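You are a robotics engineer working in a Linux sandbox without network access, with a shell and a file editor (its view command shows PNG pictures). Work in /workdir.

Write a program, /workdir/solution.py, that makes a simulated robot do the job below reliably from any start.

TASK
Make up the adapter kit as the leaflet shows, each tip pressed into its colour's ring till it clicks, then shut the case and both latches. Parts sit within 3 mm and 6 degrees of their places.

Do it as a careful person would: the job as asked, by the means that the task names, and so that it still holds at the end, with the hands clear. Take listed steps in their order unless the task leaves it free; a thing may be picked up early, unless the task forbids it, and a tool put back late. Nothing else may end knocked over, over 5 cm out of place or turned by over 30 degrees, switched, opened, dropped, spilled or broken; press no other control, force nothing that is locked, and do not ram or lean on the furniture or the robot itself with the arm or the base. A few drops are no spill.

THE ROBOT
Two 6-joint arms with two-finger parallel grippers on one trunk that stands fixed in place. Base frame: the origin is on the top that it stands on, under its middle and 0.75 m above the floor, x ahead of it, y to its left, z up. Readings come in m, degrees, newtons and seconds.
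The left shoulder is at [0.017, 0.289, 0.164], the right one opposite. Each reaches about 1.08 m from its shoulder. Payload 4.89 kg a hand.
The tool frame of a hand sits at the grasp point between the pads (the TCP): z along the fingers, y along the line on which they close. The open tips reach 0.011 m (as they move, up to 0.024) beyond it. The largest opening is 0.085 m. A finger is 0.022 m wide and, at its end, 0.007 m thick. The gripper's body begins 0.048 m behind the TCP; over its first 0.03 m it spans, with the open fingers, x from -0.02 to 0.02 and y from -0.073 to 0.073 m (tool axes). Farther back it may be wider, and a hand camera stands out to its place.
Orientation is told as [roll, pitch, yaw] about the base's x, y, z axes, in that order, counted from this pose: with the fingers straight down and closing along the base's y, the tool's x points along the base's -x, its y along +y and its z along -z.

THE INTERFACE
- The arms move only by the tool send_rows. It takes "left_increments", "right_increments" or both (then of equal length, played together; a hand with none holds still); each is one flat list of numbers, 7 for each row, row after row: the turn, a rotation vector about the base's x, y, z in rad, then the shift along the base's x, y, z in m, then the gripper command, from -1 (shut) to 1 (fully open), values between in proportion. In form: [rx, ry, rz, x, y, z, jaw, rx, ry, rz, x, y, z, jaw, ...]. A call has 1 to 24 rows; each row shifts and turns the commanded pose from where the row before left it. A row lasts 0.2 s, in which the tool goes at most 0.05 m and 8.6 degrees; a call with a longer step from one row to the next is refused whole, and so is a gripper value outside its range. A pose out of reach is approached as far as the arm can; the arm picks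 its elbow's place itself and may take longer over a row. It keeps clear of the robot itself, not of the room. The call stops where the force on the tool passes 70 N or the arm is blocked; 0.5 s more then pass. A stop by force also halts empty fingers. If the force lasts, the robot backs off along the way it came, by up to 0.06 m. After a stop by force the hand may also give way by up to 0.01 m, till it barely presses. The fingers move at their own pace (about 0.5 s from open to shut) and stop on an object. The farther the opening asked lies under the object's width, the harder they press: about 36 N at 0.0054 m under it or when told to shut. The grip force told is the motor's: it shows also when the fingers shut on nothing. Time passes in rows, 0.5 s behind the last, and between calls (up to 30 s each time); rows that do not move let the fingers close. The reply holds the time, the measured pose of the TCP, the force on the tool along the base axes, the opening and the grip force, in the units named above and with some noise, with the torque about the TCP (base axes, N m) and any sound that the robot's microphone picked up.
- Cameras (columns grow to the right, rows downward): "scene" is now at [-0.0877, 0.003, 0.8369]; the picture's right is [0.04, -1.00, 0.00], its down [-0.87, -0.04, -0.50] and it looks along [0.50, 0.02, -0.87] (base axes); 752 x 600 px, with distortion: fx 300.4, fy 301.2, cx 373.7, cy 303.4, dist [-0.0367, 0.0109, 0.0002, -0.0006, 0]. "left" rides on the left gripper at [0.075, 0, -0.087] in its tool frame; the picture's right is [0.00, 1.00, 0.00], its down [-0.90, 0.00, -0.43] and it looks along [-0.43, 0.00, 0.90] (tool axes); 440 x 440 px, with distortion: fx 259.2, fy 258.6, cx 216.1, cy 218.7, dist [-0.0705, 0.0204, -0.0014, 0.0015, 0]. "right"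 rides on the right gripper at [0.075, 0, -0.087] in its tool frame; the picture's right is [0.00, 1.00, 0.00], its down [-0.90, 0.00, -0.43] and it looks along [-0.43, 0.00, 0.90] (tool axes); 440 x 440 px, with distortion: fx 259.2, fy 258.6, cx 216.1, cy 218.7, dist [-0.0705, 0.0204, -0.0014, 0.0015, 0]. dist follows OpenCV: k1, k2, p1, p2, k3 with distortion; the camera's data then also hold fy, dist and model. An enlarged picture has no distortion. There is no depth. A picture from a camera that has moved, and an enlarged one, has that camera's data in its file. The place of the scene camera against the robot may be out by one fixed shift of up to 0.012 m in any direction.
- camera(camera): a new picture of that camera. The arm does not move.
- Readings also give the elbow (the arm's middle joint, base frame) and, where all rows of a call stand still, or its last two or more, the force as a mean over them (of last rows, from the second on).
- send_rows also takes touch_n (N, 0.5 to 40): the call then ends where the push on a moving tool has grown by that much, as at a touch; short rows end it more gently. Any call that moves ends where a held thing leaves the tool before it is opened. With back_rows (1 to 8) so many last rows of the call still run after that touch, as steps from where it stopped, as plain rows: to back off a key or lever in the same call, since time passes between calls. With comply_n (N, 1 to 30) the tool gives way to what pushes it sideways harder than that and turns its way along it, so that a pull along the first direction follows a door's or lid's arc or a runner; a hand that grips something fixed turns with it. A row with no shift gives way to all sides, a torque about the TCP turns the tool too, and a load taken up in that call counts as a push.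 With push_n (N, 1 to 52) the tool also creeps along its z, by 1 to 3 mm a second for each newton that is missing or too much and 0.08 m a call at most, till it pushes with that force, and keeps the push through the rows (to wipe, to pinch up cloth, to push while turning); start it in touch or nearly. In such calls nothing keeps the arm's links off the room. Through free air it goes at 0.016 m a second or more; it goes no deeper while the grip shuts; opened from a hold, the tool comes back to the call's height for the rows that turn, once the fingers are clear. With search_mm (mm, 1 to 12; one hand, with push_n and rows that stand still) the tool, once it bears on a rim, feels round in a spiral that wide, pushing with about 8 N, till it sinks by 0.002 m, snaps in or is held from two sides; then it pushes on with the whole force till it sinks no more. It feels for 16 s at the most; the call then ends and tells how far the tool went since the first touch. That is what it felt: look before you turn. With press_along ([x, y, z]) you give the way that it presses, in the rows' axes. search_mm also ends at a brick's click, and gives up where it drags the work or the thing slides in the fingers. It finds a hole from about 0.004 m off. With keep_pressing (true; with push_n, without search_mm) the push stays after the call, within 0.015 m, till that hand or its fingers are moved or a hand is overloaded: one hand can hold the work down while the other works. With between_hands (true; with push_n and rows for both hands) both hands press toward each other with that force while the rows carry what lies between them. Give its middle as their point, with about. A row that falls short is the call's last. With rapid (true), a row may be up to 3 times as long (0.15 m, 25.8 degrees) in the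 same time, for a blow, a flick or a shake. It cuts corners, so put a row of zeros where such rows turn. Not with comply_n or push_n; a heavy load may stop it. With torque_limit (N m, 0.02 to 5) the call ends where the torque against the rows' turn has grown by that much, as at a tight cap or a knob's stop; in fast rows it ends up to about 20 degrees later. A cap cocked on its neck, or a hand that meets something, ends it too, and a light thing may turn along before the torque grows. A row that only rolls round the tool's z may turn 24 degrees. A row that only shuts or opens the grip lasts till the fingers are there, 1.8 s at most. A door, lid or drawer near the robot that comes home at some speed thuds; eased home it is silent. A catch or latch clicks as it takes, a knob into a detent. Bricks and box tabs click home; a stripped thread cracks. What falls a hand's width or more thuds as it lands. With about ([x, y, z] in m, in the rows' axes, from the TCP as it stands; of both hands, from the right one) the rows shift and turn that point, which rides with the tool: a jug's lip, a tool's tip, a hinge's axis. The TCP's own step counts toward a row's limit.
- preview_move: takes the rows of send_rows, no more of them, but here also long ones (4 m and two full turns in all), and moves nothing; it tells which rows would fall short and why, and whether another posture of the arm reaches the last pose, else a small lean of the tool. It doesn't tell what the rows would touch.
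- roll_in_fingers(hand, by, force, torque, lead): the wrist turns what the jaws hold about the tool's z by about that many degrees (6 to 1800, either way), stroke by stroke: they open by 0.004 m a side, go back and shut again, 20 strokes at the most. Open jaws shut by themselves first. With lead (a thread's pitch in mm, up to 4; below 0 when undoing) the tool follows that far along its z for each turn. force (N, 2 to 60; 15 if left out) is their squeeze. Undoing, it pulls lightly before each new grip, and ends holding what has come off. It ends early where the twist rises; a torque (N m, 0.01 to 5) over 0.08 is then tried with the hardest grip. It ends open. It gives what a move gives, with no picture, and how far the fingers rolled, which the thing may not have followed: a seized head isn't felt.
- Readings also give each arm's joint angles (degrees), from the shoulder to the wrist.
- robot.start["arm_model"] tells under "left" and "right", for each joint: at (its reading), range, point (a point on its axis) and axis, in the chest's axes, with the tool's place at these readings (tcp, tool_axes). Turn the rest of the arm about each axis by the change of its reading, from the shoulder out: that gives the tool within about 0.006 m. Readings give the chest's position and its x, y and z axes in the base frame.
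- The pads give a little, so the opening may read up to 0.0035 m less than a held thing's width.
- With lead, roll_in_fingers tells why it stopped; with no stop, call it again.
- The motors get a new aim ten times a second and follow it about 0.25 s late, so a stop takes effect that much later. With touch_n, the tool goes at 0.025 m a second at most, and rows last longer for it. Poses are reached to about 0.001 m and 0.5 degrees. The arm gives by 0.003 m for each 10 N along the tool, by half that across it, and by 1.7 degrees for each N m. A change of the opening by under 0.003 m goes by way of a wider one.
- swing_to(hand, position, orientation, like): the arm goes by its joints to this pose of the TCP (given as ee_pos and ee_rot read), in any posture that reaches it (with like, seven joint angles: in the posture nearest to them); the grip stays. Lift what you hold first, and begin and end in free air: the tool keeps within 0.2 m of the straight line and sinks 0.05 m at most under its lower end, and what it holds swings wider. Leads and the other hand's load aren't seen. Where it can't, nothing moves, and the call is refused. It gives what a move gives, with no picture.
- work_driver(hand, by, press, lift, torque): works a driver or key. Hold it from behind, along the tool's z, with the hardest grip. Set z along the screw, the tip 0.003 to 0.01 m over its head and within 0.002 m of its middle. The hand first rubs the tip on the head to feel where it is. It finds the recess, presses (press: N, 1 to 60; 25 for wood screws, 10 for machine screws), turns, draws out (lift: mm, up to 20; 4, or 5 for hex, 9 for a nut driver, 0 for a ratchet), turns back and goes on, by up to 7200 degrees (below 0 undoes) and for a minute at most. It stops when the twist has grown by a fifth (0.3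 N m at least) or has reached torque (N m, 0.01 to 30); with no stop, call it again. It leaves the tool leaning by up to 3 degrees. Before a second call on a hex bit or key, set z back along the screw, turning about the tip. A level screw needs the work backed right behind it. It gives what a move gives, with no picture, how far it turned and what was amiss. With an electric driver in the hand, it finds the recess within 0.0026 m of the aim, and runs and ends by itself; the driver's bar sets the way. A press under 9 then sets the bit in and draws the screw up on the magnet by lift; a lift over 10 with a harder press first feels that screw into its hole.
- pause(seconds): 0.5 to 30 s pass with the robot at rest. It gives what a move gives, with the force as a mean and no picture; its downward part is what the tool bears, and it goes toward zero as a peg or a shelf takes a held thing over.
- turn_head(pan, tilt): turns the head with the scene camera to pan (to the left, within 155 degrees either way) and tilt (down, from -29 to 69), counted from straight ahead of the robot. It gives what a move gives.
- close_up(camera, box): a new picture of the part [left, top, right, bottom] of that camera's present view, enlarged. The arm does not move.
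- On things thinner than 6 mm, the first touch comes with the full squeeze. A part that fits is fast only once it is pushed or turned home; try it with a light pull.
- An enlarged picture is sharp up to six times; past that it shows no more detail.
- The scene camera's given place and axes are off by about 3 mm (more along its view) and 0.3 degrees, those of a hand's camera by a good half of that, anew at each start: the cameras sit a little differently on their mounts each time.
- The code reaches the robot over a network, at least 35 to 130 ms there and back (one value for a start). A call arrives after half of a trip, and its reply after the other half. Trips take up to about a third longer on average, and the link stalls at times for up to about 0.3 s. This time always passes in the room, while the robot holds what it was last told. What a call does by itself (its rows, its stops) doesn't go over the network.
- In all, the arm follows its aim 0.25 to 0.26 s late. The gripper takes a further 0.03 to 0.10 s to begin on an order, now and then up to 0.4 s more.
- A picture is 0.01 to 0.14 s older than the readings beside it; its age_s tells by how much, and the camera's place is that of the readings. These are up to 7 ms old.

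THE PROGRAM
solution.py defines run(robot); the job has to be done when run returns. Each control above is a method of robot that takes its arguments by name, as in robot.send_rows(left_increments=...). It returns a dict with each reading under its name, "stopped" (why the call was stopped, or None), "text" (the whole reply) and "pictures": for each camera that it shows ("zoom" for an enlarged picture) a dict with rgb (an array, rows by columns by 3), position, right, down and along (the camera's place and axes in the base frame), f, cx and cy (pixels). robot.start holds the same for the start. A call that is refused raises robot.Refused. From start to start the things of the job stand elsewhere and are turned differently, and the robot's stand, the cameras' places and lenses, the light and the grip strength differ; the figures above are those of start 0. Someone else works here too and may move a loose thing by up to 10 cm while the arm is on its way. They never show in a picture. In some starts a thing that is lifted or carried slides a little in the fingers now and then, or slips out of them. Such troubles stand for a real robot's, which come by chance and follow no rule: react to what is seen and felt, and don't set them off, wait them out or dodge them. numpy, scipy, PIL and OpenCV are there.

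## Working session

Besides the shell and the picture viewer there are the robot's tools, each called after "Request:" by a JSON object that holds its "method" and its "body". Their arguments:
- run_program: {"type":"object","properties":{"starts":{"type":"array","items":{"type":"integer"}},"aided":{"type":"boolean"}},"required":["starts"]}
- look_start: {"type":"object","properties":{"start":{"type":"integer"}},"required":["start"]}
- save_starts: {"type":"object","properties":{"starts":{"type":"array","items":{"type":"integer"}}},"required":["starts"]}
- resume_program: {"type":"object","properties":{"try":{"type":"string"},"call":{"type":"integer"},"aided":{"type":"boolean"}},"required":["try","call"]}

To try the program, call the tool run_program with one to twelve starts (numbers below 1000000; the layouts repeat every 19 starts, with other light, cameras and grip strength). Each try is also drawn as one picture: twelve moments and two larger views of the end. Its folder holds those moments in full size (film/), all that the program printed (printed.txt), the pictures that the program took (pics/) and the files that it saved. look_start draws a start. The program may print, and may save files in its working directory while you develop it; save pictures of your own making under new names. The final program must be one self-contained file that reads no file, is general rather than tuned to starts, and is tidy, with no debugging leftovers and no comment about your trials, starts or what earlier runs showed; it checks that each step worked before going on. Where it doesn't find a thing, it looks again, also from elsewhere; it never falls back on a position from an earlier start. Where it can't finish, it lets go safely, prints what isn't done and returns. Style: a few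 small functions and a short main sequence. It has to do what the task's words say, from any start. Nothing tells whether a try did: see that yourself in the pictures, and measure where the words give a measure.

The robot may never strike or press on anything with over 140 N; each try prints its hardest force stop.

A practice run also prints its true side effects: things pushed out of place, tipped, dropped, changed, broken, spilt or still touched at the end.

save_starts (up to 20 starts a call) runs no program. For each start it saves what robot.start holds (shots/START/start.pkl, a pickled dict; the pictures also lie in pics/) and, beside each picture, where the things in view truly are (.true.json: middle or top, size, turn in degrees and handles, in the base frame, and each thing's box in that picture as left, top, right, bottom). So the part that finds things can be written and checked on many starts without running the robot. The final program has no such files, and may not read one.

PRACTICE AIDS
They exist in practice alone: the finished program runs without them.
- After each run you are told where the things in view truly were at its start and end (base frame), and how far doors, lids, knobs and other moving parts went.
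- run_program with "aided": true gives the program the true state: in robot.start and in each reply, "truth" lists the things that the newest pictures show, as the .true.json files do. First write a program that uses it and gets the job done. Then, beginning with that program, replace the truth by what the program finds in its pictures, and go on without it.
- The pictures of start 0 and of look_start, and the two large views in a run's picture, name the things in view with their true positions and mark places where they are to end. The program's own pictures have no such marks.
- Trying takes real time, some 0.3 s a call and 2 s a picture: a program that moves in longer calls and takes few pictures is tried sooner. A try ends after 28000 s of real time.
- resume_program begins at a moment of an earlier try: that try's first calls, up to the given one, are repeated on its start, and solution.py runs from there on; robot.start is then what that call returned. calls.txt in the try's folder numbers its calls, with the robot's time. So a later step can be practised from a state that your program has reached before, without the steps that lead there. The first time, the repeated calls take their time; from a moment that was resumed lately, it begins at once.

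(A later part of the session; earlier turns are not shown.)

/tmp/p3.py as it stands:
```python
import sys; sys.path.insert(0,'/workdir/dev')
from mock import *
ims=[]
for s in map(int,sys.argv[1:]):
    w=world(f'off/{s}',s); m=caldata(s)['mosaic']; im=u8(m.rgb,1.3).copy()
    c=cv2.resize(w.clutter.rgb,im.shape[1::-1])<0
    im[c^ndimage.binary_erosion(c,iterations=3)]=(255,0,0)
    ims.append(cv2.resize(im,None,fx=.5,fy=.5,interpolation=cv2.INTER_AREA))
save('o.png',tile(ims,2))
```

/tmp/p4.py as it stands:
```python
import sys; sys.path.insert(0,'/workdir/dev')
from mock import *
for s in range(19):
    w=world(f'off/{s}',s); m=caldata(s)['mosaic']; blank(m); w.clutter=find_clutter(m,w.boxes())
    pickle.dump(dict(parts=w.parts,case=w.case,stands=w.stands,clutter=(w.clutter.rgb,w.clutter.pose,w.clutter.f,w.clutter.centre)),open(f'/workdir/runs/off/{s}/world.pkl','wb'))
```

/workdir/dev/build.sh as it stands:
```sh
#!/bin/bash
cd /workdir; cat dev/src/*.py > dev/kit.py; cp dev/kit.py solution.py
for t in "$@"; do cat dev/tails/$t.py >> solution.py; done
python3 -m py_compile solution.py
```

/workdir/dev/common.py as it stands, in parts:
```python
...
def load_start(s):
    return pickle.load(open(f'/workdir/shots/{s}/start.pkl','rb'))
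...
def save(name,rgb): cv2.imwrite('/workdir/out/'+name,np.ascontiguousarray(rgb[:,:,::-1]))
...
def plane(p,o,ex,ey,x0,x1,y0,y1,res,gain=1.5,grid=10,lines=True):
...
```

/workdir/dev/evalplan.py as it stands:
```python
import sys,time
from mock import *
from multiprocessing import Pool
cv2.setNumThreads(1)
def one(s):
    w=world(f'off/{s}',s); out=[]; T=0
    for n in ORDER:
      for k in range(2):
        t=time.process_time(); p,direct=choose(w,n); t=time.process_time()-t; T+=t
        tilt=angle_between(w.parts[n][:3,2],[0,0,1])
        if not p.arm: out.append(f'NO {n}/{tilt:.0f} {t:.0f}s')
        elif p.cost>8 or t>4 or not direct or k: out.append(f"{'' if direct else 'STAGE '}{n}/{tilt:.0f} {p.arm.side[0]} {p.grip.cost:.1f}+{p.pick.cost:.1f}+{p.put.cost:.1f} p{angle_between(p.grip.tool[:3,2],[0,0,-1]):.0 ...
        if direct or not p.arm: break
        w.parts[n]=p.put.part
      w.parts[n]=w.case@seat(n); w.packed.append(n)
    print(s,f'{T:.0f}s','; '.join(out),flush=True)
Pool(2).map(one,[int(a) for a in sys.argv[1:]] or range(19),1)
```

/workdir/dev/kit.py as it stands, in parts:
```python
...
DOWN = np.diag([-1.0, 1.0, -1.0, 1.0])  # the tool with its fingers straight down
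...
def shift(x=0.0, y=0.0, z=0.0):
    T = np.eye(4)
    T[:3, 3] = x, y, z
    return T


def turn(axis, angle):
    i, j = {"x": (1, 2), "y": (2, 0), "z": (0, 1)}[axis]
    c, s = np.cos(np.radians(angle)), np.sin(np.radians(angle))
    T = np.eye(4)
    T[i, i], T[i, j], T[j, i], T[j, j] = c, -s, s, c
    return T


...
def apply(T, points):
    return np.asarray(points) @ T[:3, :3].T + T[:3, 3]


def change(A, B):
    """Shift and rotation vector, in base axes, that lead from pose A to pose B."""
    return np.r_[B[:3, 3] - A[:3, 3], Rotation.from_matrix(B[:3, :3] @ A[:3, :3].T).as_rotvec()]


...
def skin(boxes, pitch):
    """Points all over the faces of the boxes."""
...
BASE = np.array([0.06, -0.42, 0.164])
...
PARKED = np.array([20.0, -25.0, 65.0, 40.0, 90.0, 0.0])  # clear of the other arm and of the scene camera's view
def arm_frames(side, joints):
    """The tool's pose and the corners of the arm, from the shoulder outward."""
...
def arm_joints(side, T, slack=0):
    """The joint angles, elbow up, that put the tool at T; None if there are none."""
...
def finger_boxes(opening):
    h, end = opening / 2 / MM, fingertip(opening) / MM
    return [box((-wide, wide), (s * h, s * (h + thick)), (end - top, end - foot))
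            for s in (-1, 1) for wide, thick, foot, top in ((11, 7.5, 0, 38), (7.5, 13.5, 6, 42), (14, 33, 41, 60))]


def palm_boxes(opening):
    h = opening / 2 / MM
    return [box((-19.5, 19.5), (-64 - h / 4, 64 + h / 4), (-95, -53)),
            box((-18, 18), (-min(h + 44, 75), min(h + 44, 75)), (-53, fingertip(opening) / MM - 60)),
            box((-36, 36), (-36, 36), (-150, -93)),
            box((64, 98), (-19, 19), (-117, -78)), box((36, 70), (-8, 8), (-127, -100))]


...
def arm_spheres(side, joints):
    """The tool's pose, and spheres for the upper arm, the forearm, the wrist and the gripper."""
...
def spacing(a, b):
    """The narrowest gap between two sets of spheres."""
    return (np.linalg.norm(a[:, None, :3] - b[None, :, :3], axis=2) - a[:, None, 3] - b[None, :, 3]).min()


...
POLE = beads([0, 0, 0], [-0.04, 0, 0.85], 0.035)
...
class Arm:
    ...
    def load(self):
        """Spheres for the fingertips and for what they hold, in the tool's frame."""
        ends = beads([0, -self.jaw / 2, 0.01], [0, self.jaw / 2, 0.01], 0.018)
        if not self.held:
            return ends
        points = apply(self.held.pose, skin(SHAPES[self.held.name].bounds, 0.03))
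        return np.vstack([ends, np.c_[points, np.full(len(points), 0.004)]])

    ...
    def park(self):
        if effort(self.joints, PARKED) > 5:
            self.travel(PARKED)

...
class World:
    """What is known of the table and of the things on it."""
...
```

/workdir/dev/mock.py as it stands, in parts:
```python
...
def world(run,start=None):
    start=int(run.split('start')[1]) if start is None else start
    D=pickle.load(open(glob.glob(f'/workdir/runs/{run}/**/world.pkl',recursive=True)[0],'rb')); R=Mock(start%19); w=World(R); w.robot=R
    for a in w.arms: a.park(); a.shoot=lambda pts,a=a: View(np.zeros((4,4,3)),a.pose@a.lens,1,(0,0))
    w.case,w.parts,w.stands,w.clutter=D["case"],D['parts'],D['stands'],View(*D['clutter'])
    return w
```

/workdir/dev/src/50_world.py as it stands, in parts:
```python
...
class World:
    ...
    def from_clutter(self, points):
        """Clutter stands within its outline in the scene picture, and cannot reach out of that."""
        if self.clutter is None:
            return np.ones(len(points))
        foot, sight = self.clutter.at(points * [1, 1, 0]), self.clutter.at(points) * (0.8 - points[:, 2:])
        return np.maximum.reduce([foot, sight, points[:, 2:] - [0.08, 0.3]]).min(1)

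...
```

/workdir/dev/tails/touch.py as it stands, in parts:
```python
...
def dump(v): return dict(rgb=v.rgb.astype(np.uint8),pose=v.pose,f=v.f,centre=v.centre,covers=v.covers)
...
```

```bash
cd /workdir/dev; export OMP_NUM_THREADS=1; sed -i 's/blank(m); w.clutter/blank(m); likeness(m,"wood"); w.clutter/' /tmp/p4.py; sed -i 's/return np.maximum.reduce(\[foot, sight, points\[:, 2:\] - \[0.08, 0.3\]\]).min(1)/return np.maximum.reduce([foot, sight, points[:, 2:] - np.array([0.08, 0.3])]).min(1)/' src/50_world.py; ./build.sh; time python3 /tmp/p4.py; time python3 evalplan.py 0 1
```

```text
1 22s STAGE AU/34 r 1.6+2.8+1.4 p45 3s; AU/0 l 1.1+0.6+1.5 p0 0s; car plug/0 l 4.5+3.3+2.2 p30 0s; STAGE white/90 r 1.4+2.4+1.7 p90 3s; white/90 l 2.3+4.7+1.7 p20 1s; STAGE purple/90 l 1.2+2.4+1.8 p105 3s; purple/90 l 2.3+4.7+1.7 p20 1s
0 25s STAGE EU/24 l 0.5+2.1+1.2 p30 2s; EU/0 l 1.1+0.6+1.6 p0 0s; STAGE white/90 r 0.9+1.7+1.7 p90 2s; white/90 r 2.3+4.5+1.8 p20 1s; STAGE black/90 l 0.9+1.8+1.7 p90 2s; black/90 l 2.7+2.1+3.4 p60 1s
real	0m36.411s
user	0m35.029s
sys	0m2.682s

real	0m25.729s
user	0m44.860s
sys	0m2.594s
```

```bash
cd /workdir/dev; export OMP_NUM_THREADS=1; time python3 evalplan.py $(seq 2 18)
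```

```text
2 16s STAGE AU/0 l 0.7+1.4+0.7 p10 2s; AU/0 l 1.1+0.6+1.5 p0 0s; STAGE white/90 r 0.9+1.7+1.7 p90 1s; white/90 l 2.7+2.1+4.0 p60 0s
3 19s STAGE white/90 l 0.9+2.0+1.7 p90 1s; white/90 r 2.7+2.0+3.6 p60 0s
5 16s NO lead/0 3s; EU/21 r 4.3+1.7+2.6 p45 1s; NO white/90 4s
4 23s STAGE car plug/0 r 0.8+4.0+1.0 p30 3s; car plug/0 l 1.2+0.6+1.7 p0 0s; STAGE yellow/90 l 0.9+2.4+1.7 p90 1s; yellow/90 r 3.2+3.3+1.5 p30 1s; STAGE white/90 r 0.9+1.7+1.7 p90 1s; white/90 r 3.2+3.3+1.6 p30 1s; STAGE purple/90 r 0.9+2.0+1.7 p90 3s; purple/90 r 2.3+4.4+1.8 p20 1s
6 18s STAGE US/28 l 0.4+1.4+2.0 p45 2s; US/0 l 1.1+0.6+1.6 p0 0s; STAGE white/90 l 0.9+1.9+1.7 p90 1s; white/90 l 2.7+2.1+3.7 p60 0s; STAGE purple/90 l 0.9+2.0+1.7 p90 3s; purple/90 r 2.3+4.3+1.8 p20 1s
7 21s STAGE AU/0 r 0.4+1.7+0.9 p10 1s; AU/0 l 1.1+0.6+1.5 p0 0s; STAGE car plug/0 l 0.4+1.7+0.9 p0 1s; car plug/0 l 1.2+0.6+1.7 p0 0s; STAGE pink/90 l 1.2+2.1+1.8 p105 2s; pink/90 r 3.2+3.3+1.2 p30 2s; STAGE white/90 r 1.3+2.8+1.7 p90 3s; white/90 r 3.2+3.3+1.6 p30 1s; STAGE teal/90 l 1.0+1.9+1.7 p90 2s; teal/90 l 3.2+3.7+1.4 p30 1s
8 20s EU/0 r 4.5+1.6+2.0 p30 1s; STAGE white/90 r 1.2+2.1+1.7 p75 2s; white/90 r 3.2+3.2+1.6 p30 1s; STAGE purple/90 l 0.9+1.7+1.7 p90 3s; purple/90 r 2.3+4.3+1.7 p20 1s
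10 15s STAGE white/90 l 0.9+2.2+1.7 p90 3s; white/90 l 2.3+4.7+1.7 p20 1s
11 23s STAGE white/90 l 7.6+1.2+1.1 p90 2s; white/90 r 3.2+3.2+1.4 p30 1s; STAGE green/90 r 1.0+2.1+1.7 p90 2s; green/90 r 3.2+3.5+1.3 p30 1s; STAGE teal/90 l 1.3+2.9+1.8 p105 2s; teal/90 r 3.2+3.3+1.4 p30 1s; STAGE blue/90 r 1.4+2.0+1.8 p105 3s; blue/90 r 3.2+3.3+1.4 p30 2s
9 64s orange/0 l 3.2+1.8+1.0 p0 9s; STAGE white/90 r 1.6+4.2+2.7 p75 2s; white/90 r 2.3+4.3+1.7 p20 1s; NO green/0 35s
12 29s STAGE EU/23 r 1.1+1.4+1.7 p45 7s; EU/0 l 1.1+0.8+1.6 p0 0s; STAGE AU/0 l 0.4+1.0+0.9 p0 2s; AU/0 l 1.1+0.6+1.5 p0 0s; car plug/0 l 3.7+2.8+5.8 p60 0s; STAGE red/90 r 2.6+3.7+2.9 p145 3s; red/90 l 3.2+4.4+1.6 p30 1s; STAGE white/90 r 1.2+2.1+1.8 p105 3s; white/90 r 3.2+3.2+2.3 p30 1s
13 24s NO lead/0 3s; EU/27 r 4.9+1.5+2.8 p45 1s; STAGE car plug/0 l 0.6+2.0+1.0 p75 2s; car plug/90 l 1.2+0.6+1.7 p0 0s; STAGE white/90 r 2.9+4.3+2.9 p145 3s; white/90 l 3.2+4.2+2.5 p30 1s
14 20s STAGE EU/25 l 2.2+1.7+2.4 p45 3s; EU/0 l 1.1+0.6+1.6 p0 0s; STAGE white/90 l 3.2+2.3+0.7 p90 3s; white/90 r 3.2+3.2+2.3 p30 1s
15 24s STAGE car plug/0 l 0.5+1.4+1.0 p20 1s; car plug/0 l 1.2+0.6+1.7 p0 0s; STAGE black/90 r 1.2+1.8+1.8 p105 2s; black/90 r 3.2+3.3+1.2 p30 1s; STAGE purple/90 r 2.9+4.1+2.9 p145 4s; purple/90 l 5.9+4.1+1.7 p30 1s
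16 31s NO brick/0 6s; STAGE US/0 l 0.5+2.2+1.0 p20 2s; US/0 l 1.1+0.6+1.6 p0 0s; STAGE AU/0 r 0.4+1.3+0.8 p0 1s; AU/0 l 1.1+0.6+1.5 p0 0s; STAGE car plug/0 r 0.5+2.1+1.0 p20 1s; car plug/0 l 1.2+0.6+1.7 p0 0s; STAGE pink/90 l 2.9+2.0+0.7 p90 4s; pink/90 r 3.2+3.4+1.3 p30 1s; STAGE white/90 l 1.3+2.6+1.8 p105 2s; white/90 l 2.3+4.7+1.7 p20 1s
17 20s STAGE US/0 r 3.9+5.6+1.8 p60 5s; US/0 l 1.1+0.6+1.6 p0 0s
18 20s STAGE AU/30 r 0.5+1.5+1.2 p30 1s; AU/0 l 1.1+0.6+1.5 p0 0s; STAGE pink/90 r 0.9+3.0+1.7 p90 3s; pink/90 r 3.2+3.2+1.2 p30 1s; STAGE white/90 r 1.2+1.8+1.7 p75 2s; white/90 r 3.2+3.2+1.6 p30 1s
real	3m33.123s
user	6m23.393s
sys	0m19.903s
```

```bash
cd /workdir/dev; export OMP_NUM_THREADS=1; python3 diag.py 5:lead 13:lead 16:brick 5:white 9:green; rm ../out/o.png; sed -i 's/cv2.resize(w.clutter.rgb,im.shape\[1::-1\])<0/cv2.resize(w.clutter.rgb,im.shape[1::-1])[...,0]<0/' /tmp/p3.py; python3 /tmp/p3.py 5 13 9 3
```

```text
5 lead [206. 434.  12.] -85 [0. 0. 1.]
   left 1332 ik 130 fingers 96 [(-24, 'self', 60), (-84, 'self', 45)]
   right 1332 ik 816 fingers 518 [(-34, 'other', 60), (-36, 'other', 45), (-40, 'other', 30), (-43, 'other', 20), (-45, 'pole', 0)]
13 lead [218. 405.  16.] 65 [0. 0. 1.]
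   left 1424 ik 166 fingers 132 [(-27, 'clutter', 60), (-30, 'self', 60), (-33, 'self', 45), (-67, 'self', 30)]
   right 1424 ik 482 fingers 414 [(-27, 'pole', 10), (-30, 'pole', 0), (-30, 'other', 10), (-30, 'other', 0), (-32, 'other', 20)]
16 brick [423. 433.  15.] -92 [0. 0. 1.]
   left 1824 ik 1824 fingers 0 []
   right 1824 ik 744 fingers 0 []
5 white [ 249. -125.    6.] -74 [-0.96 -0.28  0.  ]
   left 14 ik 14 fingers 0 []
   right 14 ik 12 fingers 0 []
9 green [ 395. -110.   11.] 176 [0. 0. 1.]
   left 3498 ik 3348 fingers 2 [(-32, 'clutter', 20)]
   right 3498 ik 3219 fingers 2 [(-19, 'clutter', 20)]
```

View /workdir/out/o.png

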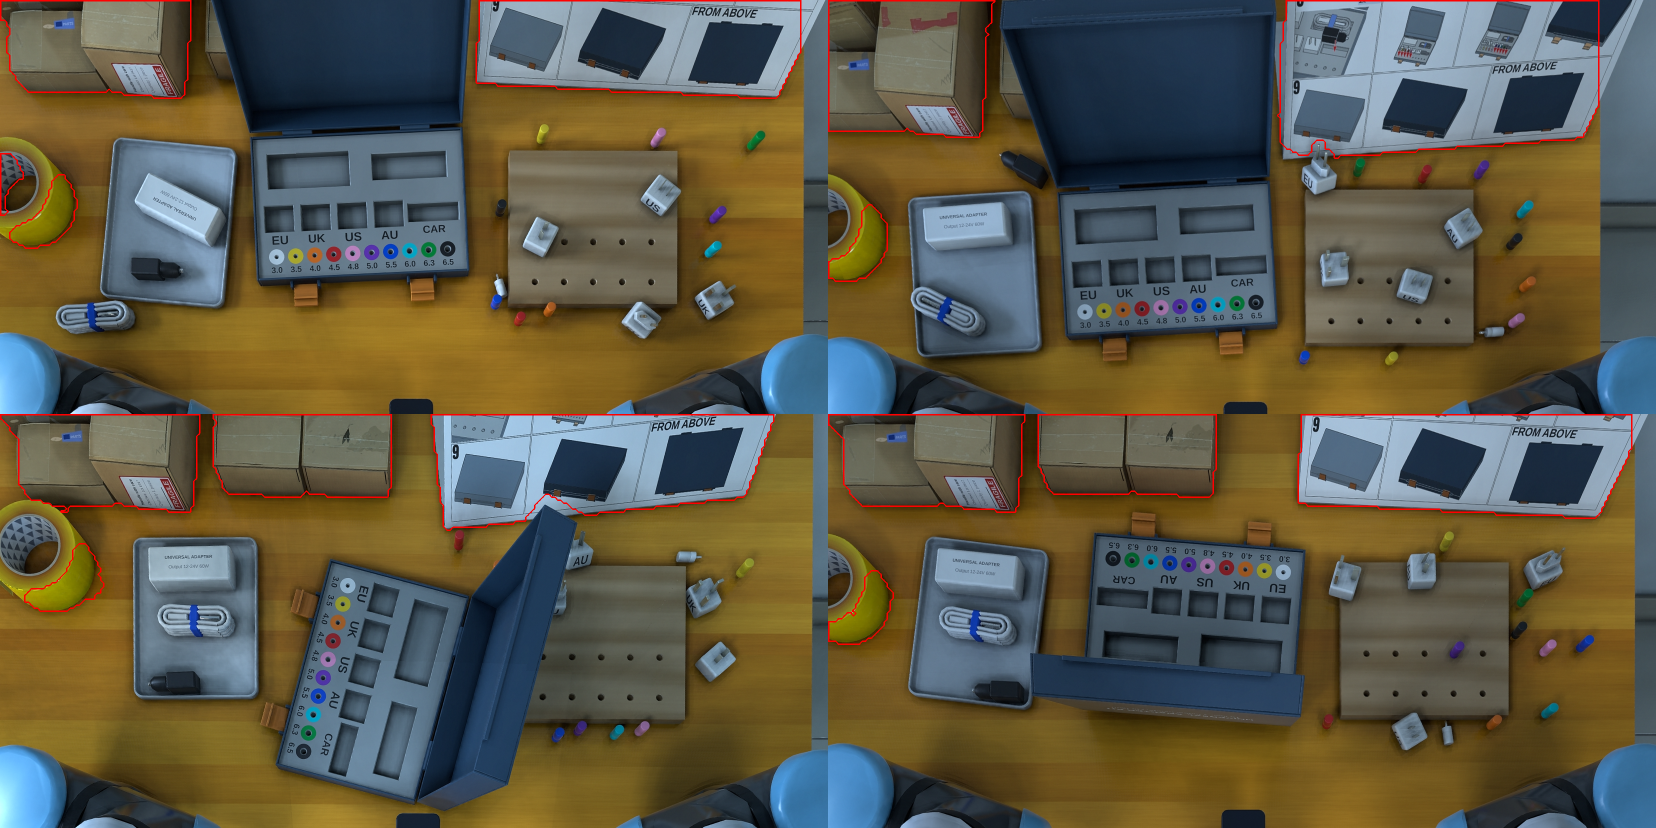

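```bash
cd /workdir/dev; cat tails/selfcol.py; ls ../runs | head -40; f=$(grep -l "fall short" ../runs/*/printed.txt | head -3); echo $f; for x in $f; do grep -m3 "fall short" $x | cut -c1-600; done; ls ../runs/01[0-4]*/
```

```text
import re, pickle
def run(robot):
    def cur(r,s):
        T=shift(*r[s+'_ee_pos']); T[:3,:3]=Rotation.from_euler('xyz',r[s+'_ee_rot'],degrees=True).as_matrix(); return T@DOWN
    r=robot.send_rows(left_increments=[0,0,0,0,0.0,0.04,1]*4+[0,0,0,-0.005,0.04,0,1]*14,right_increments=[0,0,0,0,0,0.04,1]*4+[0,0,0,0,0.03,0,1]*14)
    T0=cur(r,'right'); rng=np.random.default_rng(0); out=[]
    print(r['right_joint angles'],arm_joints('right',T0),r['left_joint angles'],arm_joints('left',cur(r,'left')))
    while len(out)<260:
        az=rng.uniform(-20,70); Rm=turn('z',rng.uniform(-180,180))@turn('y',rng.choice([0,0,15,-15,30,-30,45,-45]))@DOWN
        z=rng.choice([0.04,0.04,0.1,0.2,0.3])
        if len(out)%4==3:
            y=rng.uniform(-0.1,0.25); A=shift(0.42,y,z)@Rm; B=shift(0.0,y,z)@Rm
        else:
            d=np.array([np.cos(np.radians(az)),np.sin(np.radians(az))])
            A=shift(*(BASE[:2]+0.47*d),z)@Rm; B=shift(*(BASE[:2]+0.05*d),z)@Rm
        qa=arm_joints('right',A)
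        if qa is None or abs(qa[5])>140: continue
        q0=arm_joints('right',T0); path=[T0]+[arm_frames('right',q0+(qa-q0)*t)[0] for t in (0.33,0.66)]+[A,B]
        rows=[]
        for a,b in zip(path,path[1:]):
            v=change(a,b); rows+=[*v[3:],*v[:3],1]
        try: t=robot.preview_move(right_increments=[float(v) for v in rows])['text']
        except robot.Refused as e: t='REF'+str(e)
        out.append((A,B,t))
    pickle.dump(out,open('selfcol.pkl','wb'))
002_start1
003_start0
004_start3
005_start3
006_start3
007_start6
008_start11
009_start14
010_start14
011_start14
012_start14
013_start14
014_start14
015_start0
016_start1
016_start2
016_start3
016_start4
016_start5
016_start6
016_start7
016_start8
016_start9
017_start10
017_start11
017_start12
017_start13
017_start14
017_start15
017_start16
017_start17
017_start18
018_start18
018_start7
019_start0
019_start14
019_start18
019_start7
020_start18
021_start18
../runs/004_start3/printed.txt
right hand would fall short: row 1 (row 1: the arm would meet the robot's body; short by 0.185 m and 0.0 degrees; no clear posture reaches the last pose from here; it does with the tool turned by [-13.0, 0.0, -7.0] degrees about the base axes)
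{'stopped': None, 'text': "right hand would fall short: row 1 (row 1: the arm would meet the robot's body; short by 0.126 m and 9.0 degrees; no clear posture reaches the last pose from here; it does with the tool turned by [-11.0, 11.0, 0.0] degrees about the base axes)", 'right hand would fall short': "row 1 (row 1: the arm would meet the robot's body; short by 0.126 m and 9.0 degrees; no clear posture reaches the last pose from here; it does with the tool turned by [-11.0, 11.0, 0.0] degrees about the base axes)", 'pictures': {}}
../runs/010_start14/:
calls.txt
film
film.png
pics
printed.txt
solution.py

../runs/011_start14/:
calls.txt
film
film.png
pics
printed.txt
solution.py

../runs/012_start14/:
calls.txt
film
film.png
pics
printed.txt
solution.py

../runs/013_start14/:
calls.txt
film
film.png
pics
printed.txt
solution.py

../runs/014_start14/:
calls.txt
film
film.png
pics
printed.txt
selfcol.pkl
solution.py
```

```bash
cd /workdir/dev; cat > tails/selfcol2.py <<'E'

import re, pickle
def run(robot):
    w=World(robot); w.case=None
    for a in w.arms: a.park()
    rng=np.random.default_rng(0); out=[]
    def pv(arm,A,B):
        qa=arm_joints(arm.side,A)
        path=[arm.pose]+[arm_frames(arm.side,arm.joints+(qa-arm.joints)*t)[0] for t in (0.25,0.5,0.75)]+[A,B]
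        rows=[]
        for a,b in zip(path,path[1:]):
            v=change(a,b); rows+=[*v[3:],*v[:3],1]
        try: t=robot.preview_move(**{arm.side+'_increments':[float(v) for v in rows]})['text']
        except robot.Refused as e: t='REF'+str(e)
        out.append((arm.side,A,B,t)); return t
    L,Rr=w.arms
    for arm in (L,Rr):
      for yaw in (-85,95):
        for pitch in (0,30,-30):
            B=shift(0.206,0.434,0.04)@turn('z',yaw)@turn('y',pitch)@DOWN; A=shift(0.2,-0.1*(arm is Rr),0.1)@B
            if arm_joints(arm.side,A) is not None: print(arm.side,yaw,pitch,pv(arm,A,B)[:330])
    while len(out)<330:
        Rm=turn('z',rng.uniform(-180,180))@turn('y',rng.choice([0,0,15,-15,30,-30,45,-45]))@DOWN; z=rng.choice([0.04,0.04,0.1])
        if len(out)%3:
            y=rng.uniform(-0.48,-0.15); A=shift(0.36,y,z)@Rm; B=shift(0.06,y,z)@Rm; arm=L
        else:
            az=rng.uniform(-20,70); d=np.array([np.cos(np.radians(az)),np.sin(np.radians(az))]); arm=Rr
            A=shift(*(BASE[:2]+0.45*d),z)@Rm; B=shift(*(BASE[:2]+0.08*d),z)@Rm
        qa=arm_joints(arm.side,A)
        if qa is None or abs(qa[5])>140: continue
        pv(arm,A,B)
    pickle.dump(out,open('selfcol.pkl','wb'))
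E
./build.sh selfcol2
```

```text
(no output)
```

Request:
{"method": "run_program", "body": {"starts": [5], "aided": true}}

```text
start 5: the program ran to its end; ended at 30 s after 335 calls; force stops 0; side effects: none; picture: runs/025_start5/film.png
truly, at the start (base frame, m): kit case middle [0.354, 0.07, 0.011], turned -87.0 degrees; white power brick middle [0.35, 0.314, 0.019], turned 63.0 degrees; tied white lead middle [0.206, 0.434, 0.012], turned -85.0 degrees; black car plug middle [0.271, 0.347, 0.016], turned -92.0 degrees; slant pin mains head middle [0.311, -0.175, 0.035], turned -27.0 degrees; flat pin mains head middle [0.368, -0.338, 0.034], turned 52.0 degrees; white barrel tip middle [0.254, -0.123, 0.006], turned -73.0 degrees; yellow barrel tip middle [0.454, -0.179, 0.017], turned -166.0 degrees; orange barrel tip middle [0.215, -0.189, 0.017], turned -173.0 degrees; red barrel tip middle [0.202, -0.148, 0.017], turned -151.0 degrees; pink barrel tip middle [0.449, -0.337, 0.017], turned -7.0 degrees; purple barrel tip middle [0.345, -0.418, 0.017], turned 28.0 degrees; blue barrel tip middle [0.225, -0.116, 0.017], turned -157.0 degrees; green barrel tip middle [0.446, -0.47, 0.017], turned -42.0 degrees; black barrel tip middle [0.353, -0.122, 0.017], turned 153.0 degrees; kit case lid middle [0.52, 0.078, 0.109], turned to 108.0 degrees (shut 0.0, open 108.0)
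truly, at the end (base frame, m): kit case middle [0.354, 0.07, 0.011], turned -87.0 degrees; white power brick middle [0.35, 0.314, 0.019], turned 63.0 degrees; tied white lead middle [0.206, 0.434, 0.012], turned -85.0 degrees; black car plug middle [0.271, 0.347, 0.016], turned -92.0 degrees; slant pin mains head middle [0.311, -0.175, 0.035], turned -27.0 degrees; round pin mains head middle [0.197, -0.315, 0.032], turned -123.0 degrees; flat pin mains head middle [0.368, -0.338, 0.034], turned 52.0 degrees; three pin mains head middle [0.232, -0.419, 0.021], turned -148.0 degrees; white barrel tip middle [0.254, -0.123, 0.006], turned -73.0 degrees; yellow barrel tip middle [0.454, -0.179, 0.017], turned -166.0 degrees; orange barrel tip middle [0.215, -0.189, 0.017], turned -173.0 degrees; red barrel tip middle [0.202, -0.148, 0.017], turned -151.0 degrees; pink barrel tip middle [0.449, -0.337, 0.017], turned -7.0 degrees; purple barrel tip middle [0.345, -0.418, 0.017], turned 28.0 degrees; blue barrel tip middle [0.225, -0.116, 0.017], turned -157.0 degrees; teal barrel tip middle [0.297, -0.412, 0.017], turned 45.0 degrees
truly, parts that move: kit case lid turns from 0 (shut) to 108 (open) degrees: 108 at the start, 108 to 108 on the way, 108 at the end
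left -85 0 left hand would fall short: row 5 (row 5: the arm would meet the robot's body; short by 0.06 m and 0.0 degrees; no clear posture reaches the last pose from here)
left -85 30 left hand would fall short: row 5 (row 5: the arm would meet the robot's body; short by 0.065 m and 0.0 degrees; no clear posture reaches the last pose from here)
left -85 -30 left hand would fall short: row 5 (row 5: the arm would meet the robot's body; short by 0.081 m and 0.0 degrees; no clear posture reaches the last pose from here)
left 95 0 left hand would fall short: row 5 (row 5: the arm would meet the robot's body; short by 0.064 m and 0.0 degrees; no clear posture reaches the last pose from here)
left 95 30 left hand would fall short: row 5 (row 5: the arm would meet the robot's body; short by 0.084 m and 0.0 degrees; no clear posture reaches the last pose from here)
left 95 -30 left hand would fall short: row 5 (row 5: the arm would meet the robot's body; short by 0.069 m and 0.0 degrees; no clear posture reaches the last pose from here)
right -85 0 right hand would fall short: row 5 (row 5: the arm would meet the robot's body; short by 0.017 m and 0.0 degrees; no clear posture reaches the last pose from here)
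right -85 30 right hand would fall short: row 5 (row 5: the arm would meet the robot's body; short by 0.017 m and 0.0 degrees; no clear posture reaches the last pose from here)
right 95 0 right hand would fall short: row 5 (row 5: the arm would meet the robot's body; short by 0.017 m and 0.0 degrees; no clear posture reaches the last pose from here)
right 95 -30 right hand would fall short: row 5 (row 5: the arm would meet the robot's body; short by 0.017 m and 0.0 degrees; no clear posture reaches the last pose from here)
```

```bash
cd /workdir/dev; export OMP_NUM_THREADS=1; cat > /tmp/p5.py <<'E'
import sys,re; sys.path.insert(0,'/workdir/dev')
from mock import *
out=pickle.load(open('/workdir/runs/025_start5/selfcol.pkl','rb'))
def parts(side,q):
    T,(base,shoulder,elbow,knee,w1,w2,w3)=arm_frames(side,q); B=lambda a,b,r: np.c_[np.linspace(a,b,25),np.full(25,r)]
    T,up,fore,wrist,gr=arm_spheres(side,q)
    return dict(base=B(base*[1,1,0],base,.062),sh=B(base,base+1.08*(shoulder-base),.062),up=B(shoulder,elbow,.055),elb=B(elbow,knee,.06),fore=B(knee,w1,.043),wrist=wrist,grip=gr)
import collections
rows=collections.defaultdict(list); n=collections.Counter()
for side,A,B,t in out:
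    m=re.search(r'row (\d+) \(row \d+: ([^;]*); short by ([\d.]+) m and ([\d.]+)',t)
    if not m or m[1]!='5' or t.count('row 5')<2: n[t[:60]]+=1; continue
    d=float(m[3]); v=A[:3,3]-B[:3,3]; E=shift(*v/np.linalg.norm(v)*d)@B; q=arm_joints(side,E,8)
    if q is None or 'body' not in m[2]: n[m[2]]+=1; continue
    me=parts(side,q); ot=parts('left' if side=='right' else 'right',PARKED); G={}
    for a in me:
        G[a+'-pole']=spacing(me[a],POLE)
        for b in ot: G[a+'-O'+b]=spacing(me[a],ot[b])
    for a in ('wrist','grip'):
        for b in ('base','sh','up'): G[a+'-'+b]=spacing(me[a],me[b])
    G['fore-sh']=spacing(me['fore'],me['sh'])
    k=min(G,key=lambda k:G[k]+0.03*('pole' in k)); rows[k].append((round(G[k]*1000),round(q[2])))
print(n)
for k,v in rows.items(): print(k,len(v),' '.join(f'{a}'+(f'(b{b})' if b>155 else '') for a,b in sorted(v)))
E
python3 /tmp/p5.py
```

```text
Counter({'the arm would meet the other arm': 163, 'every row is in reach': 11})
grip-sh 59 -2(b158) 3 3(b159) 9 9(b156) 9(b157) 11 11 11 12 13 13 13(b158) 13(b158) 14 14 14 15 15 15 16 16 16(b156) 17 17 17 17(b157) 18 18 22 22 23(b156) 24 24 24(b158) 24(b159) 25 25 25(b158) 26 26 26 26(b158) 27(b159) 28 31 31 31 31(b159) 32 34(b159) 35 35(b159) 35(b159) 36(b159) 36(b159) 39(b159) 41(b159) 42(b159)
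wrist-up 47 36(b160) 37(b160) 37(b160) 38(b160) 38(b160) 39(b160) 39(b160) 39(b160) 40(b159) 40(b159) 41(b159) 41(b159) 41(b159) 41(b159) 41(b159) 42(b159) 42(b159) 42(b159) 42(b159) 42(b159) 42(b159) 42(b159) 42(b159) 42(b159) 42(b159) 42(b159) 42(b159) 43(b159) 43(b159) 43(b159) 43(b159) 43(b159) 43(b159) 43(b159) 43(b159) 43(b159) 43(b159) 43(b159) 44(b159) 44(b159) 44(b159) 44(b159) 44(b159) 44(b159) 44(b159) 45(b159) 46(b159)
elb-pole 12 -38 -37(b157) -21 -17 -17 -17 -15 -14 -11 -9 0 5
grip-Obase 19 25 28 28 29 32 32 32 33 34 36 38 38 39 39 39 42 43 44 49
wrist-pole 9 -34 -32 -30 -29 -28 -24 -22 -11 -9
wrist-Osh 2 20 27
grip-Osh 6 29 32 37 39 44 52
grip-base 2 19 46
```

```bash
cd /workdir/dev; export OMP_NUM_THREADS=1; cat > /tmp/p5.py <<'E'
import sys,re; sys.path.insert(0,'/workdir/dev')
from mock import *
out=pickle.load(open('/workdir/runs/025_start5/selfcol.pkl','rb'))
def parts(side,q):
    T,(base,shoulder,elbow,knee,w1,w2,w3)=arm_frames(side,q); B=lambda a,b,r: np.c_[np.linspace(a,b,25),np.full(25,r)]
    T,up,fore,wrist,gr=arm_spheres(side,q); pb=palm_boxes(0.085)
    S=lambda bs: (lambda p: np.c_[apply(T,p),np.zeros(len(p))])(skin(bs,0.01))
    return dict(base=B(base*[1,1,0],base,.062),sh=B(base,base+1.08*(shoulder-base),.062),up=B(shoulder,elbow,.055),elb=B(elbow,knee,.06),fore=B(knee,w1,.043),w12=B(w1,w2,.043),w23=B(w2,w3,.043),
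      body=B(apply(T,[0,0,-0.255]),apply(T,[0,0,-0.11]),.041),palm=S(pb[:2]),cam=S(pb[3:]),fing=S(finger_boxes(0.085)))
import collections
rows=collections.defaultdict(list); n=collections.Counter(); ALL=[]
for side,A,B,t in out:
    m=re.search(r'row (\d+) \(row \d+: ([^;]*); short by ([\d.]+) m and ([\d.]+)',t)
    if not m or m[1]!='5' or t.count('row 5')<2: n[t[:60]]+=1; continue
    d=float(m[3]); v=A[:3,3]-B[:3,3]; E=shift(*v/np.linalg.norm(v)*d)@B; q=arm_joints(side,E,8)
    if q is None or q[2]>158.3: n['bend']+=1; continue
    me=parts(side,q); ot=parts('left' if side=='right' else 'right',PARKED); G={}
    for a in me:
        G[a+'-pole']=spacing(me[a],POLE)
        for b in ('base','sh','up','elb','fore'): G[a+'-O'+b]=spacing(me[a],ot[b])
    for a in ('w12','w23','body','palm','cam','fing'):
        for b in ('base','sh','up'): G[a+'-'+b]=spacing(me[a],me[b])
    ALL.append((m[2],G))
    k=min(G,key=lambda k:G[k]+0.03*('pole' in k)); rows[m[2][-9:],k].append((round(G[k]*1000),round(q[2])))
print(n)
for k,v in sorted(rows.items()): print(k,len(v),' '.join(f'{a}' for a,b in sorted(v)))
pickle.dump(ALL,open('/tmp/all.pkl','wb'))
print({k:round(min(G[k] for _,G in ALL)*1000) for k in ALL[0][1] if min(G[k] for _,G in ALL)<0.06})
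E
python3 /tmp/p5.py
```

```text
Counter({'bend': 62, 'every row is in reach': 11})
("ot's body", 'body-Osh') 1 19
("ot's body", 'cam-Osh') 3 23 30 34
("ot's body", 'cam-sh') 20 -2 -1 3 8 8 9 9 10 11 11 11 12 12 12 13 14 15 18 19 21
("ot's body", 'elb-pole') 11 -38 -37 -21 -17 -17 -17 -15 -14 -11 -9 5
("ot's body", 'fing-Obase') 17 23 23 26 27 28 30 30 31 32 32 33 36 38 39 39 41 41
("ot's body", 'fing-base') 3 8 19 36
("ot's body", 'fing-sh') 4 7 15 16 23
("ot's body", 'palm-Obase') 3 23 24 24
("ot's body", 'palm-Osh') 5 12 21 22 24 29
("ot's body", 'palm-sh') 19 6 12 16 17 17 17 17 18 18 19 19 20 23 24 24 25 27 28 30
("ot's body", 'w12-pole') 5 -20 -19 -19 -16 -14
("ot's body", 'w23-pole') 3 -30 -27 -10
('other arm', 'body-Osh') 25 10 10 10 11 12 13 15 16 19 19 20 21 24 27 33 34 34 35 36 37 38 39 39 39 41
('other arm', 'cam-Obase') 11 2 4 9 9 11 15 16 16 17 18 19
('other arm', 'cam-Osh') 35 -3 0 1 4 6 7 7 7 8 8 8 9 9 9 9 10 10 10 11 12 12 12 12 13 14 14 15 16 16 17 17 17 17 19 22
('other arm', 'elb-pole') 31 -65 -54 -50 -44 -44 -42 -42 -40 -38 -38 -38 -36 -36 -32 -31 -31 -30 -28 -27 -25 -25 -24 -24 -24 -22 -17 -14 -14 -10 -10 -5
('other arm', 'fing-Obase') 8 14 15 16 16 17 18 20 34
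('other arm', 'fing-Osh') 5 12 14 19 22 23
('other arm', 'palm-Obase') 4 10 14 16 20
('other arm', 'palm-Osh') 42 -3 -2 3 4 4 6 7 7 7 7 8 9 10 10 11 13 13 14 15 15 15 16 16 16 16 16 17 17 17 17 19 19 20 21 21 21 22 24 25 28 35 39
('other arm', 'w12-pole') 1 -24
('other arm', 'w23-Osh') 1 11
{'up-pole': -60, 'elb-pole': -65, 'fore-pole': 59, 'w12-pole': -24, 'w12-Obase': 23, 'w12-Osh': 14, 'w12-Oup': 25, 'w23-pole': -30, 'w23-Obase': 13, 'w23-Osh': 11, 'w23-Oup': 18, 'body-pole': -26, 'body-Obase': 13, 'body-Osh': 10, 'body-Oup': 20, 'palm-pole': 52, 'palm-Obase': 10, 'palm-Osh': -3, 'palm-Oup': 18, 'cam-pole': 12, 'cam-Obase': 2, 'cam-Osh': -3, 'cam-Oup': 14, 'fing-Obase': 14, 'fing-Osh': 0, 'fing-Oup': 28, 'w12-base': 55, 'w12-sh': 55, 'w12-up': 50, 'w23-sh': 55, 'w23-up': 50, 'body-sh': 40, 'body-up': 50, 'palm-base': 22, 'palm-sh': 6, 'palm-up': 18, 'cam-base': 11, 'cam-sh': -2, 'cam-up': 17, 'fing-base': 8, 'fing-sh': 7, 'fing-up': 29}
```

```bash
cd /workdir/dev; export OMP_NUM_THREADS=1; cat >> /tmp/p5.py <<'E'
print()
res=[]
for side,A,B,t in out:
    m=re.search(r'row (\d+) \(row \d+: ([^;]*); short by ([\d.]+) m and ([\d.]+)',t)
    if not m or m[1]!='5' or t.count('row 5')<2: continue
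    d=float(m[3]); v=A[:3,3]-B[:3,3]; E=shift(*v/np.linalg.norm(v)*d)@B; q=arm_joints(side,E,8)
    if q is None or q[2]>158.3: continue
    me=parts(side,q); ot=parts('left' if side=='right' else 'right',PARKED)
    for a in ('up','elb','w12','w23'):
        D=np.linalg.norm(me[a][:,None,:3]-POLE[None,:,:3],axis=2).min(1); i=D.argmin()
        rest=min(spacing(me[x],ot[b]) for x in ('body','palm','cam','fing') for b in ('base','sh','up'))
        if D[i]<0.085 and a!='up': res.append((m[2][-9:],a,round(D[i]*1000),np.round(me[a][i,:3]*1000).astype(int).tolist(),round(rest*1000)))
for r in sorted(res): print(*r)
E
python3 /tmp/p5.py | tail -n +26
```

```text
ot's body elb 57 [30, 29, 378] 15
ot's body elb 58 [5, -51, 401] 656
ot's body elb 74 [34, 49, 412] 16
ot's body elb 78 [54, -26, 375] 22
ot's body elb 78 [54, -26, 375] 22
ot's body elb 78 [54, 28, 379] 21
ot's body elb 80 [9, -72, 440] 664
ot's body elb 81 [35, 59, 426] 20
ot's body elb 84 [-13, -82, 447] 656
ot's body w12 56 [36, 32, 141] 50
ot's body w12 58 [18, -46, 289] 28
ot's body w12 59 [43, -26, 203] 18
ot's body w12 59 [51, 7, 148] 85
ot's body w12 62 [53, 10, 145] 77
ot's body w12 64 [41, -37, 206] 24
ot's body w12 68 [5, -63, 295] 12
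ot's body w12 82 [15, -78, 231] 164
ot's body w23 48 [33, -15, 218] 164
ot's body w23 51 [41, 15, 158] 50
ot's body w23 58 [18, -46, 289] 28
ot's body w23 59 [43, -26, 203] 18
ot's body w23 59 [51, 7, 148] 85
ot's body w23 62 [53, 10, 145] 77
ot's body w23 64 [41, -37, 206] 24
ot's body w23 68 [5, -63, 295] 12
ot's body w23 68 [54, 24, 197] 94
other arm elb 30 [13, 4, 321] 24
other arm elb 41 [19, 19, 356] 28
other arm elb 45 [30, -1, 310] 32
other arm elb 51 [25, 23, 366] 13
other arm elb 51 [25, 23, 366] 20
other arm elb 53 [27, 23, 366] 21
other arm elb 53 [37, 2, 320] 25
other arm elb 55 [22, 37, 392] 12
other arm elb 57 [24, 38, 393] 38
other arm elb 57 [28, 34, 387] 16
other arm elb 57 [42, 0, 316] 52
other arm elb 59 [33, 29, 378] 14
other arm elb 59 [37, 21, 363] 19
other arm elb 63 [45, 4, 327] 22
other arm elb 64 [36, 35, 389] 24
other arm elb 64 [39, 27, 375] 23
other arm elb 65 [38, 33, 387] 3
other arm elb 67 [29, 45, 404] 23
other arm elb 68 [39, 37, 393] 6
other arm elb 70 [19, 58, 423] 12
other arm elb 70 [43, 33, 386] 35
other arm elb 71 [19, 60, 425] 24
other arm elb 71 [29, 50, 412] 18
other arm elb 71 [39, 40, 399] 28
other arm elb 73 [25, 58, 423] 28
other arm elb 78 [16, 69, 436] 15
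other arm elb 79 [26, 64, 431] 6
other arm elb 80 [53, 37, 394] 4
other arm elb 81 [23, 67, 436] 16
other arm elb 81 [39, 56, 422] 37
other arm elb 82 [64, 15, 353] 16
other arm elb 85 [25, 70, 440] 21
other arm elb 85 [61, 30, 383] 38
other arm w12 54 [40, 0, 249] 7
other arm w12 81 [42, -61, 207] 17
other arm w23 54 [40, 0, 249] 7
other arm w23 81 [42, -61, 207] 17
```

```bash
cd /workdir; ls runs/025_start5/film; python3 -c "
import cv2,glob
f=sorted(glob.glob('runs/025_start5/film/*'));a=[cv2.imread(x) for x in f[-2:]];print([x.shape for x in a]);import numpy as np
h=min(x.shape[0] for x in a);cv2.imwrite('out/o.png',np.hstack([x[:h] for x in a]))"
```

```text
00_0s.png
01_0s.png
02_0s.png
03_8s.png
04_13s.png
05_13s.png
06_18s.png
07_18s.png
08_23s.png
09_28s.png
10_28s.png
11_30s.png
[(400, 640, 3), (400, 640, 3)]
```

View /workdir/runs/025_start5/film.png

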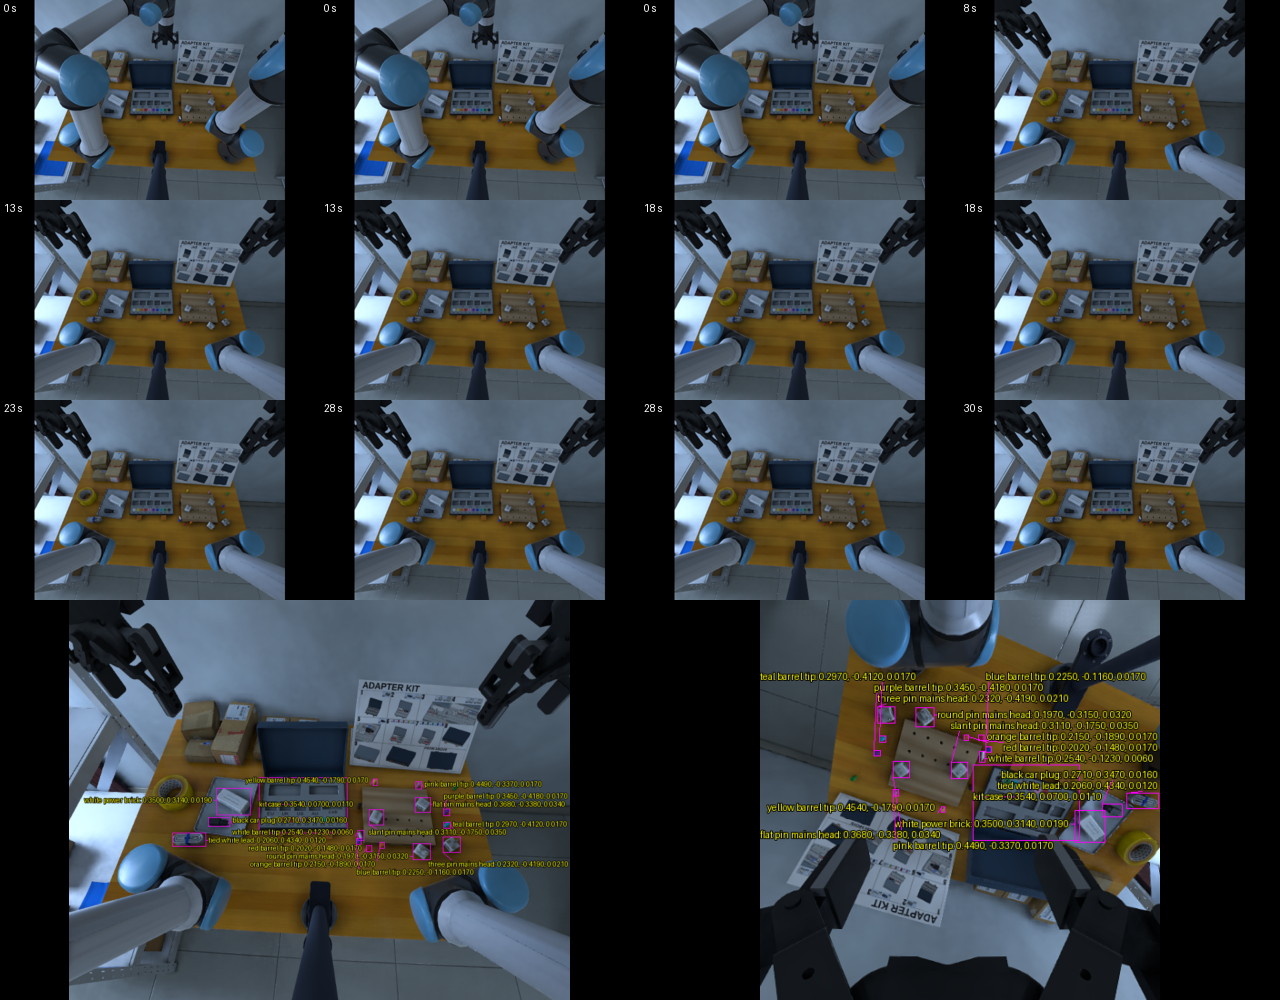

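```bash
cd /workdir/dev; export OMP_NUM_THREADS=1; cat > /tmp/p6.py <<'E'
import sys,re; sys.path.insert(0,'/workdir/dev')
from mock import *
w=world('off/5',5); im=cv2.imread('/workdir/runs/025_start5/film.png')[600:1000,760:1160,::-1]; im=cv2.resize(im,(440,440),interpolation=cv2.INTER_CUBIC)
a=w.arms[1]; T=a.pose@a.lens; p=dict(load_start(5)['pictures']['right']); p.update(position=T[:3,3],right=T[:3,0],down=T[:3,1],along=T[:3,2],rgb=im)
o=plane(p,(0,0,0),(1,0,0),(0,0,1),-250,150,-50,500,0.6,gain=2.5,grid=50)
save('o.png',o)
E
rm -f ../out/o.png; python3 /tmp/p6.py
```

```text
(no output)
```

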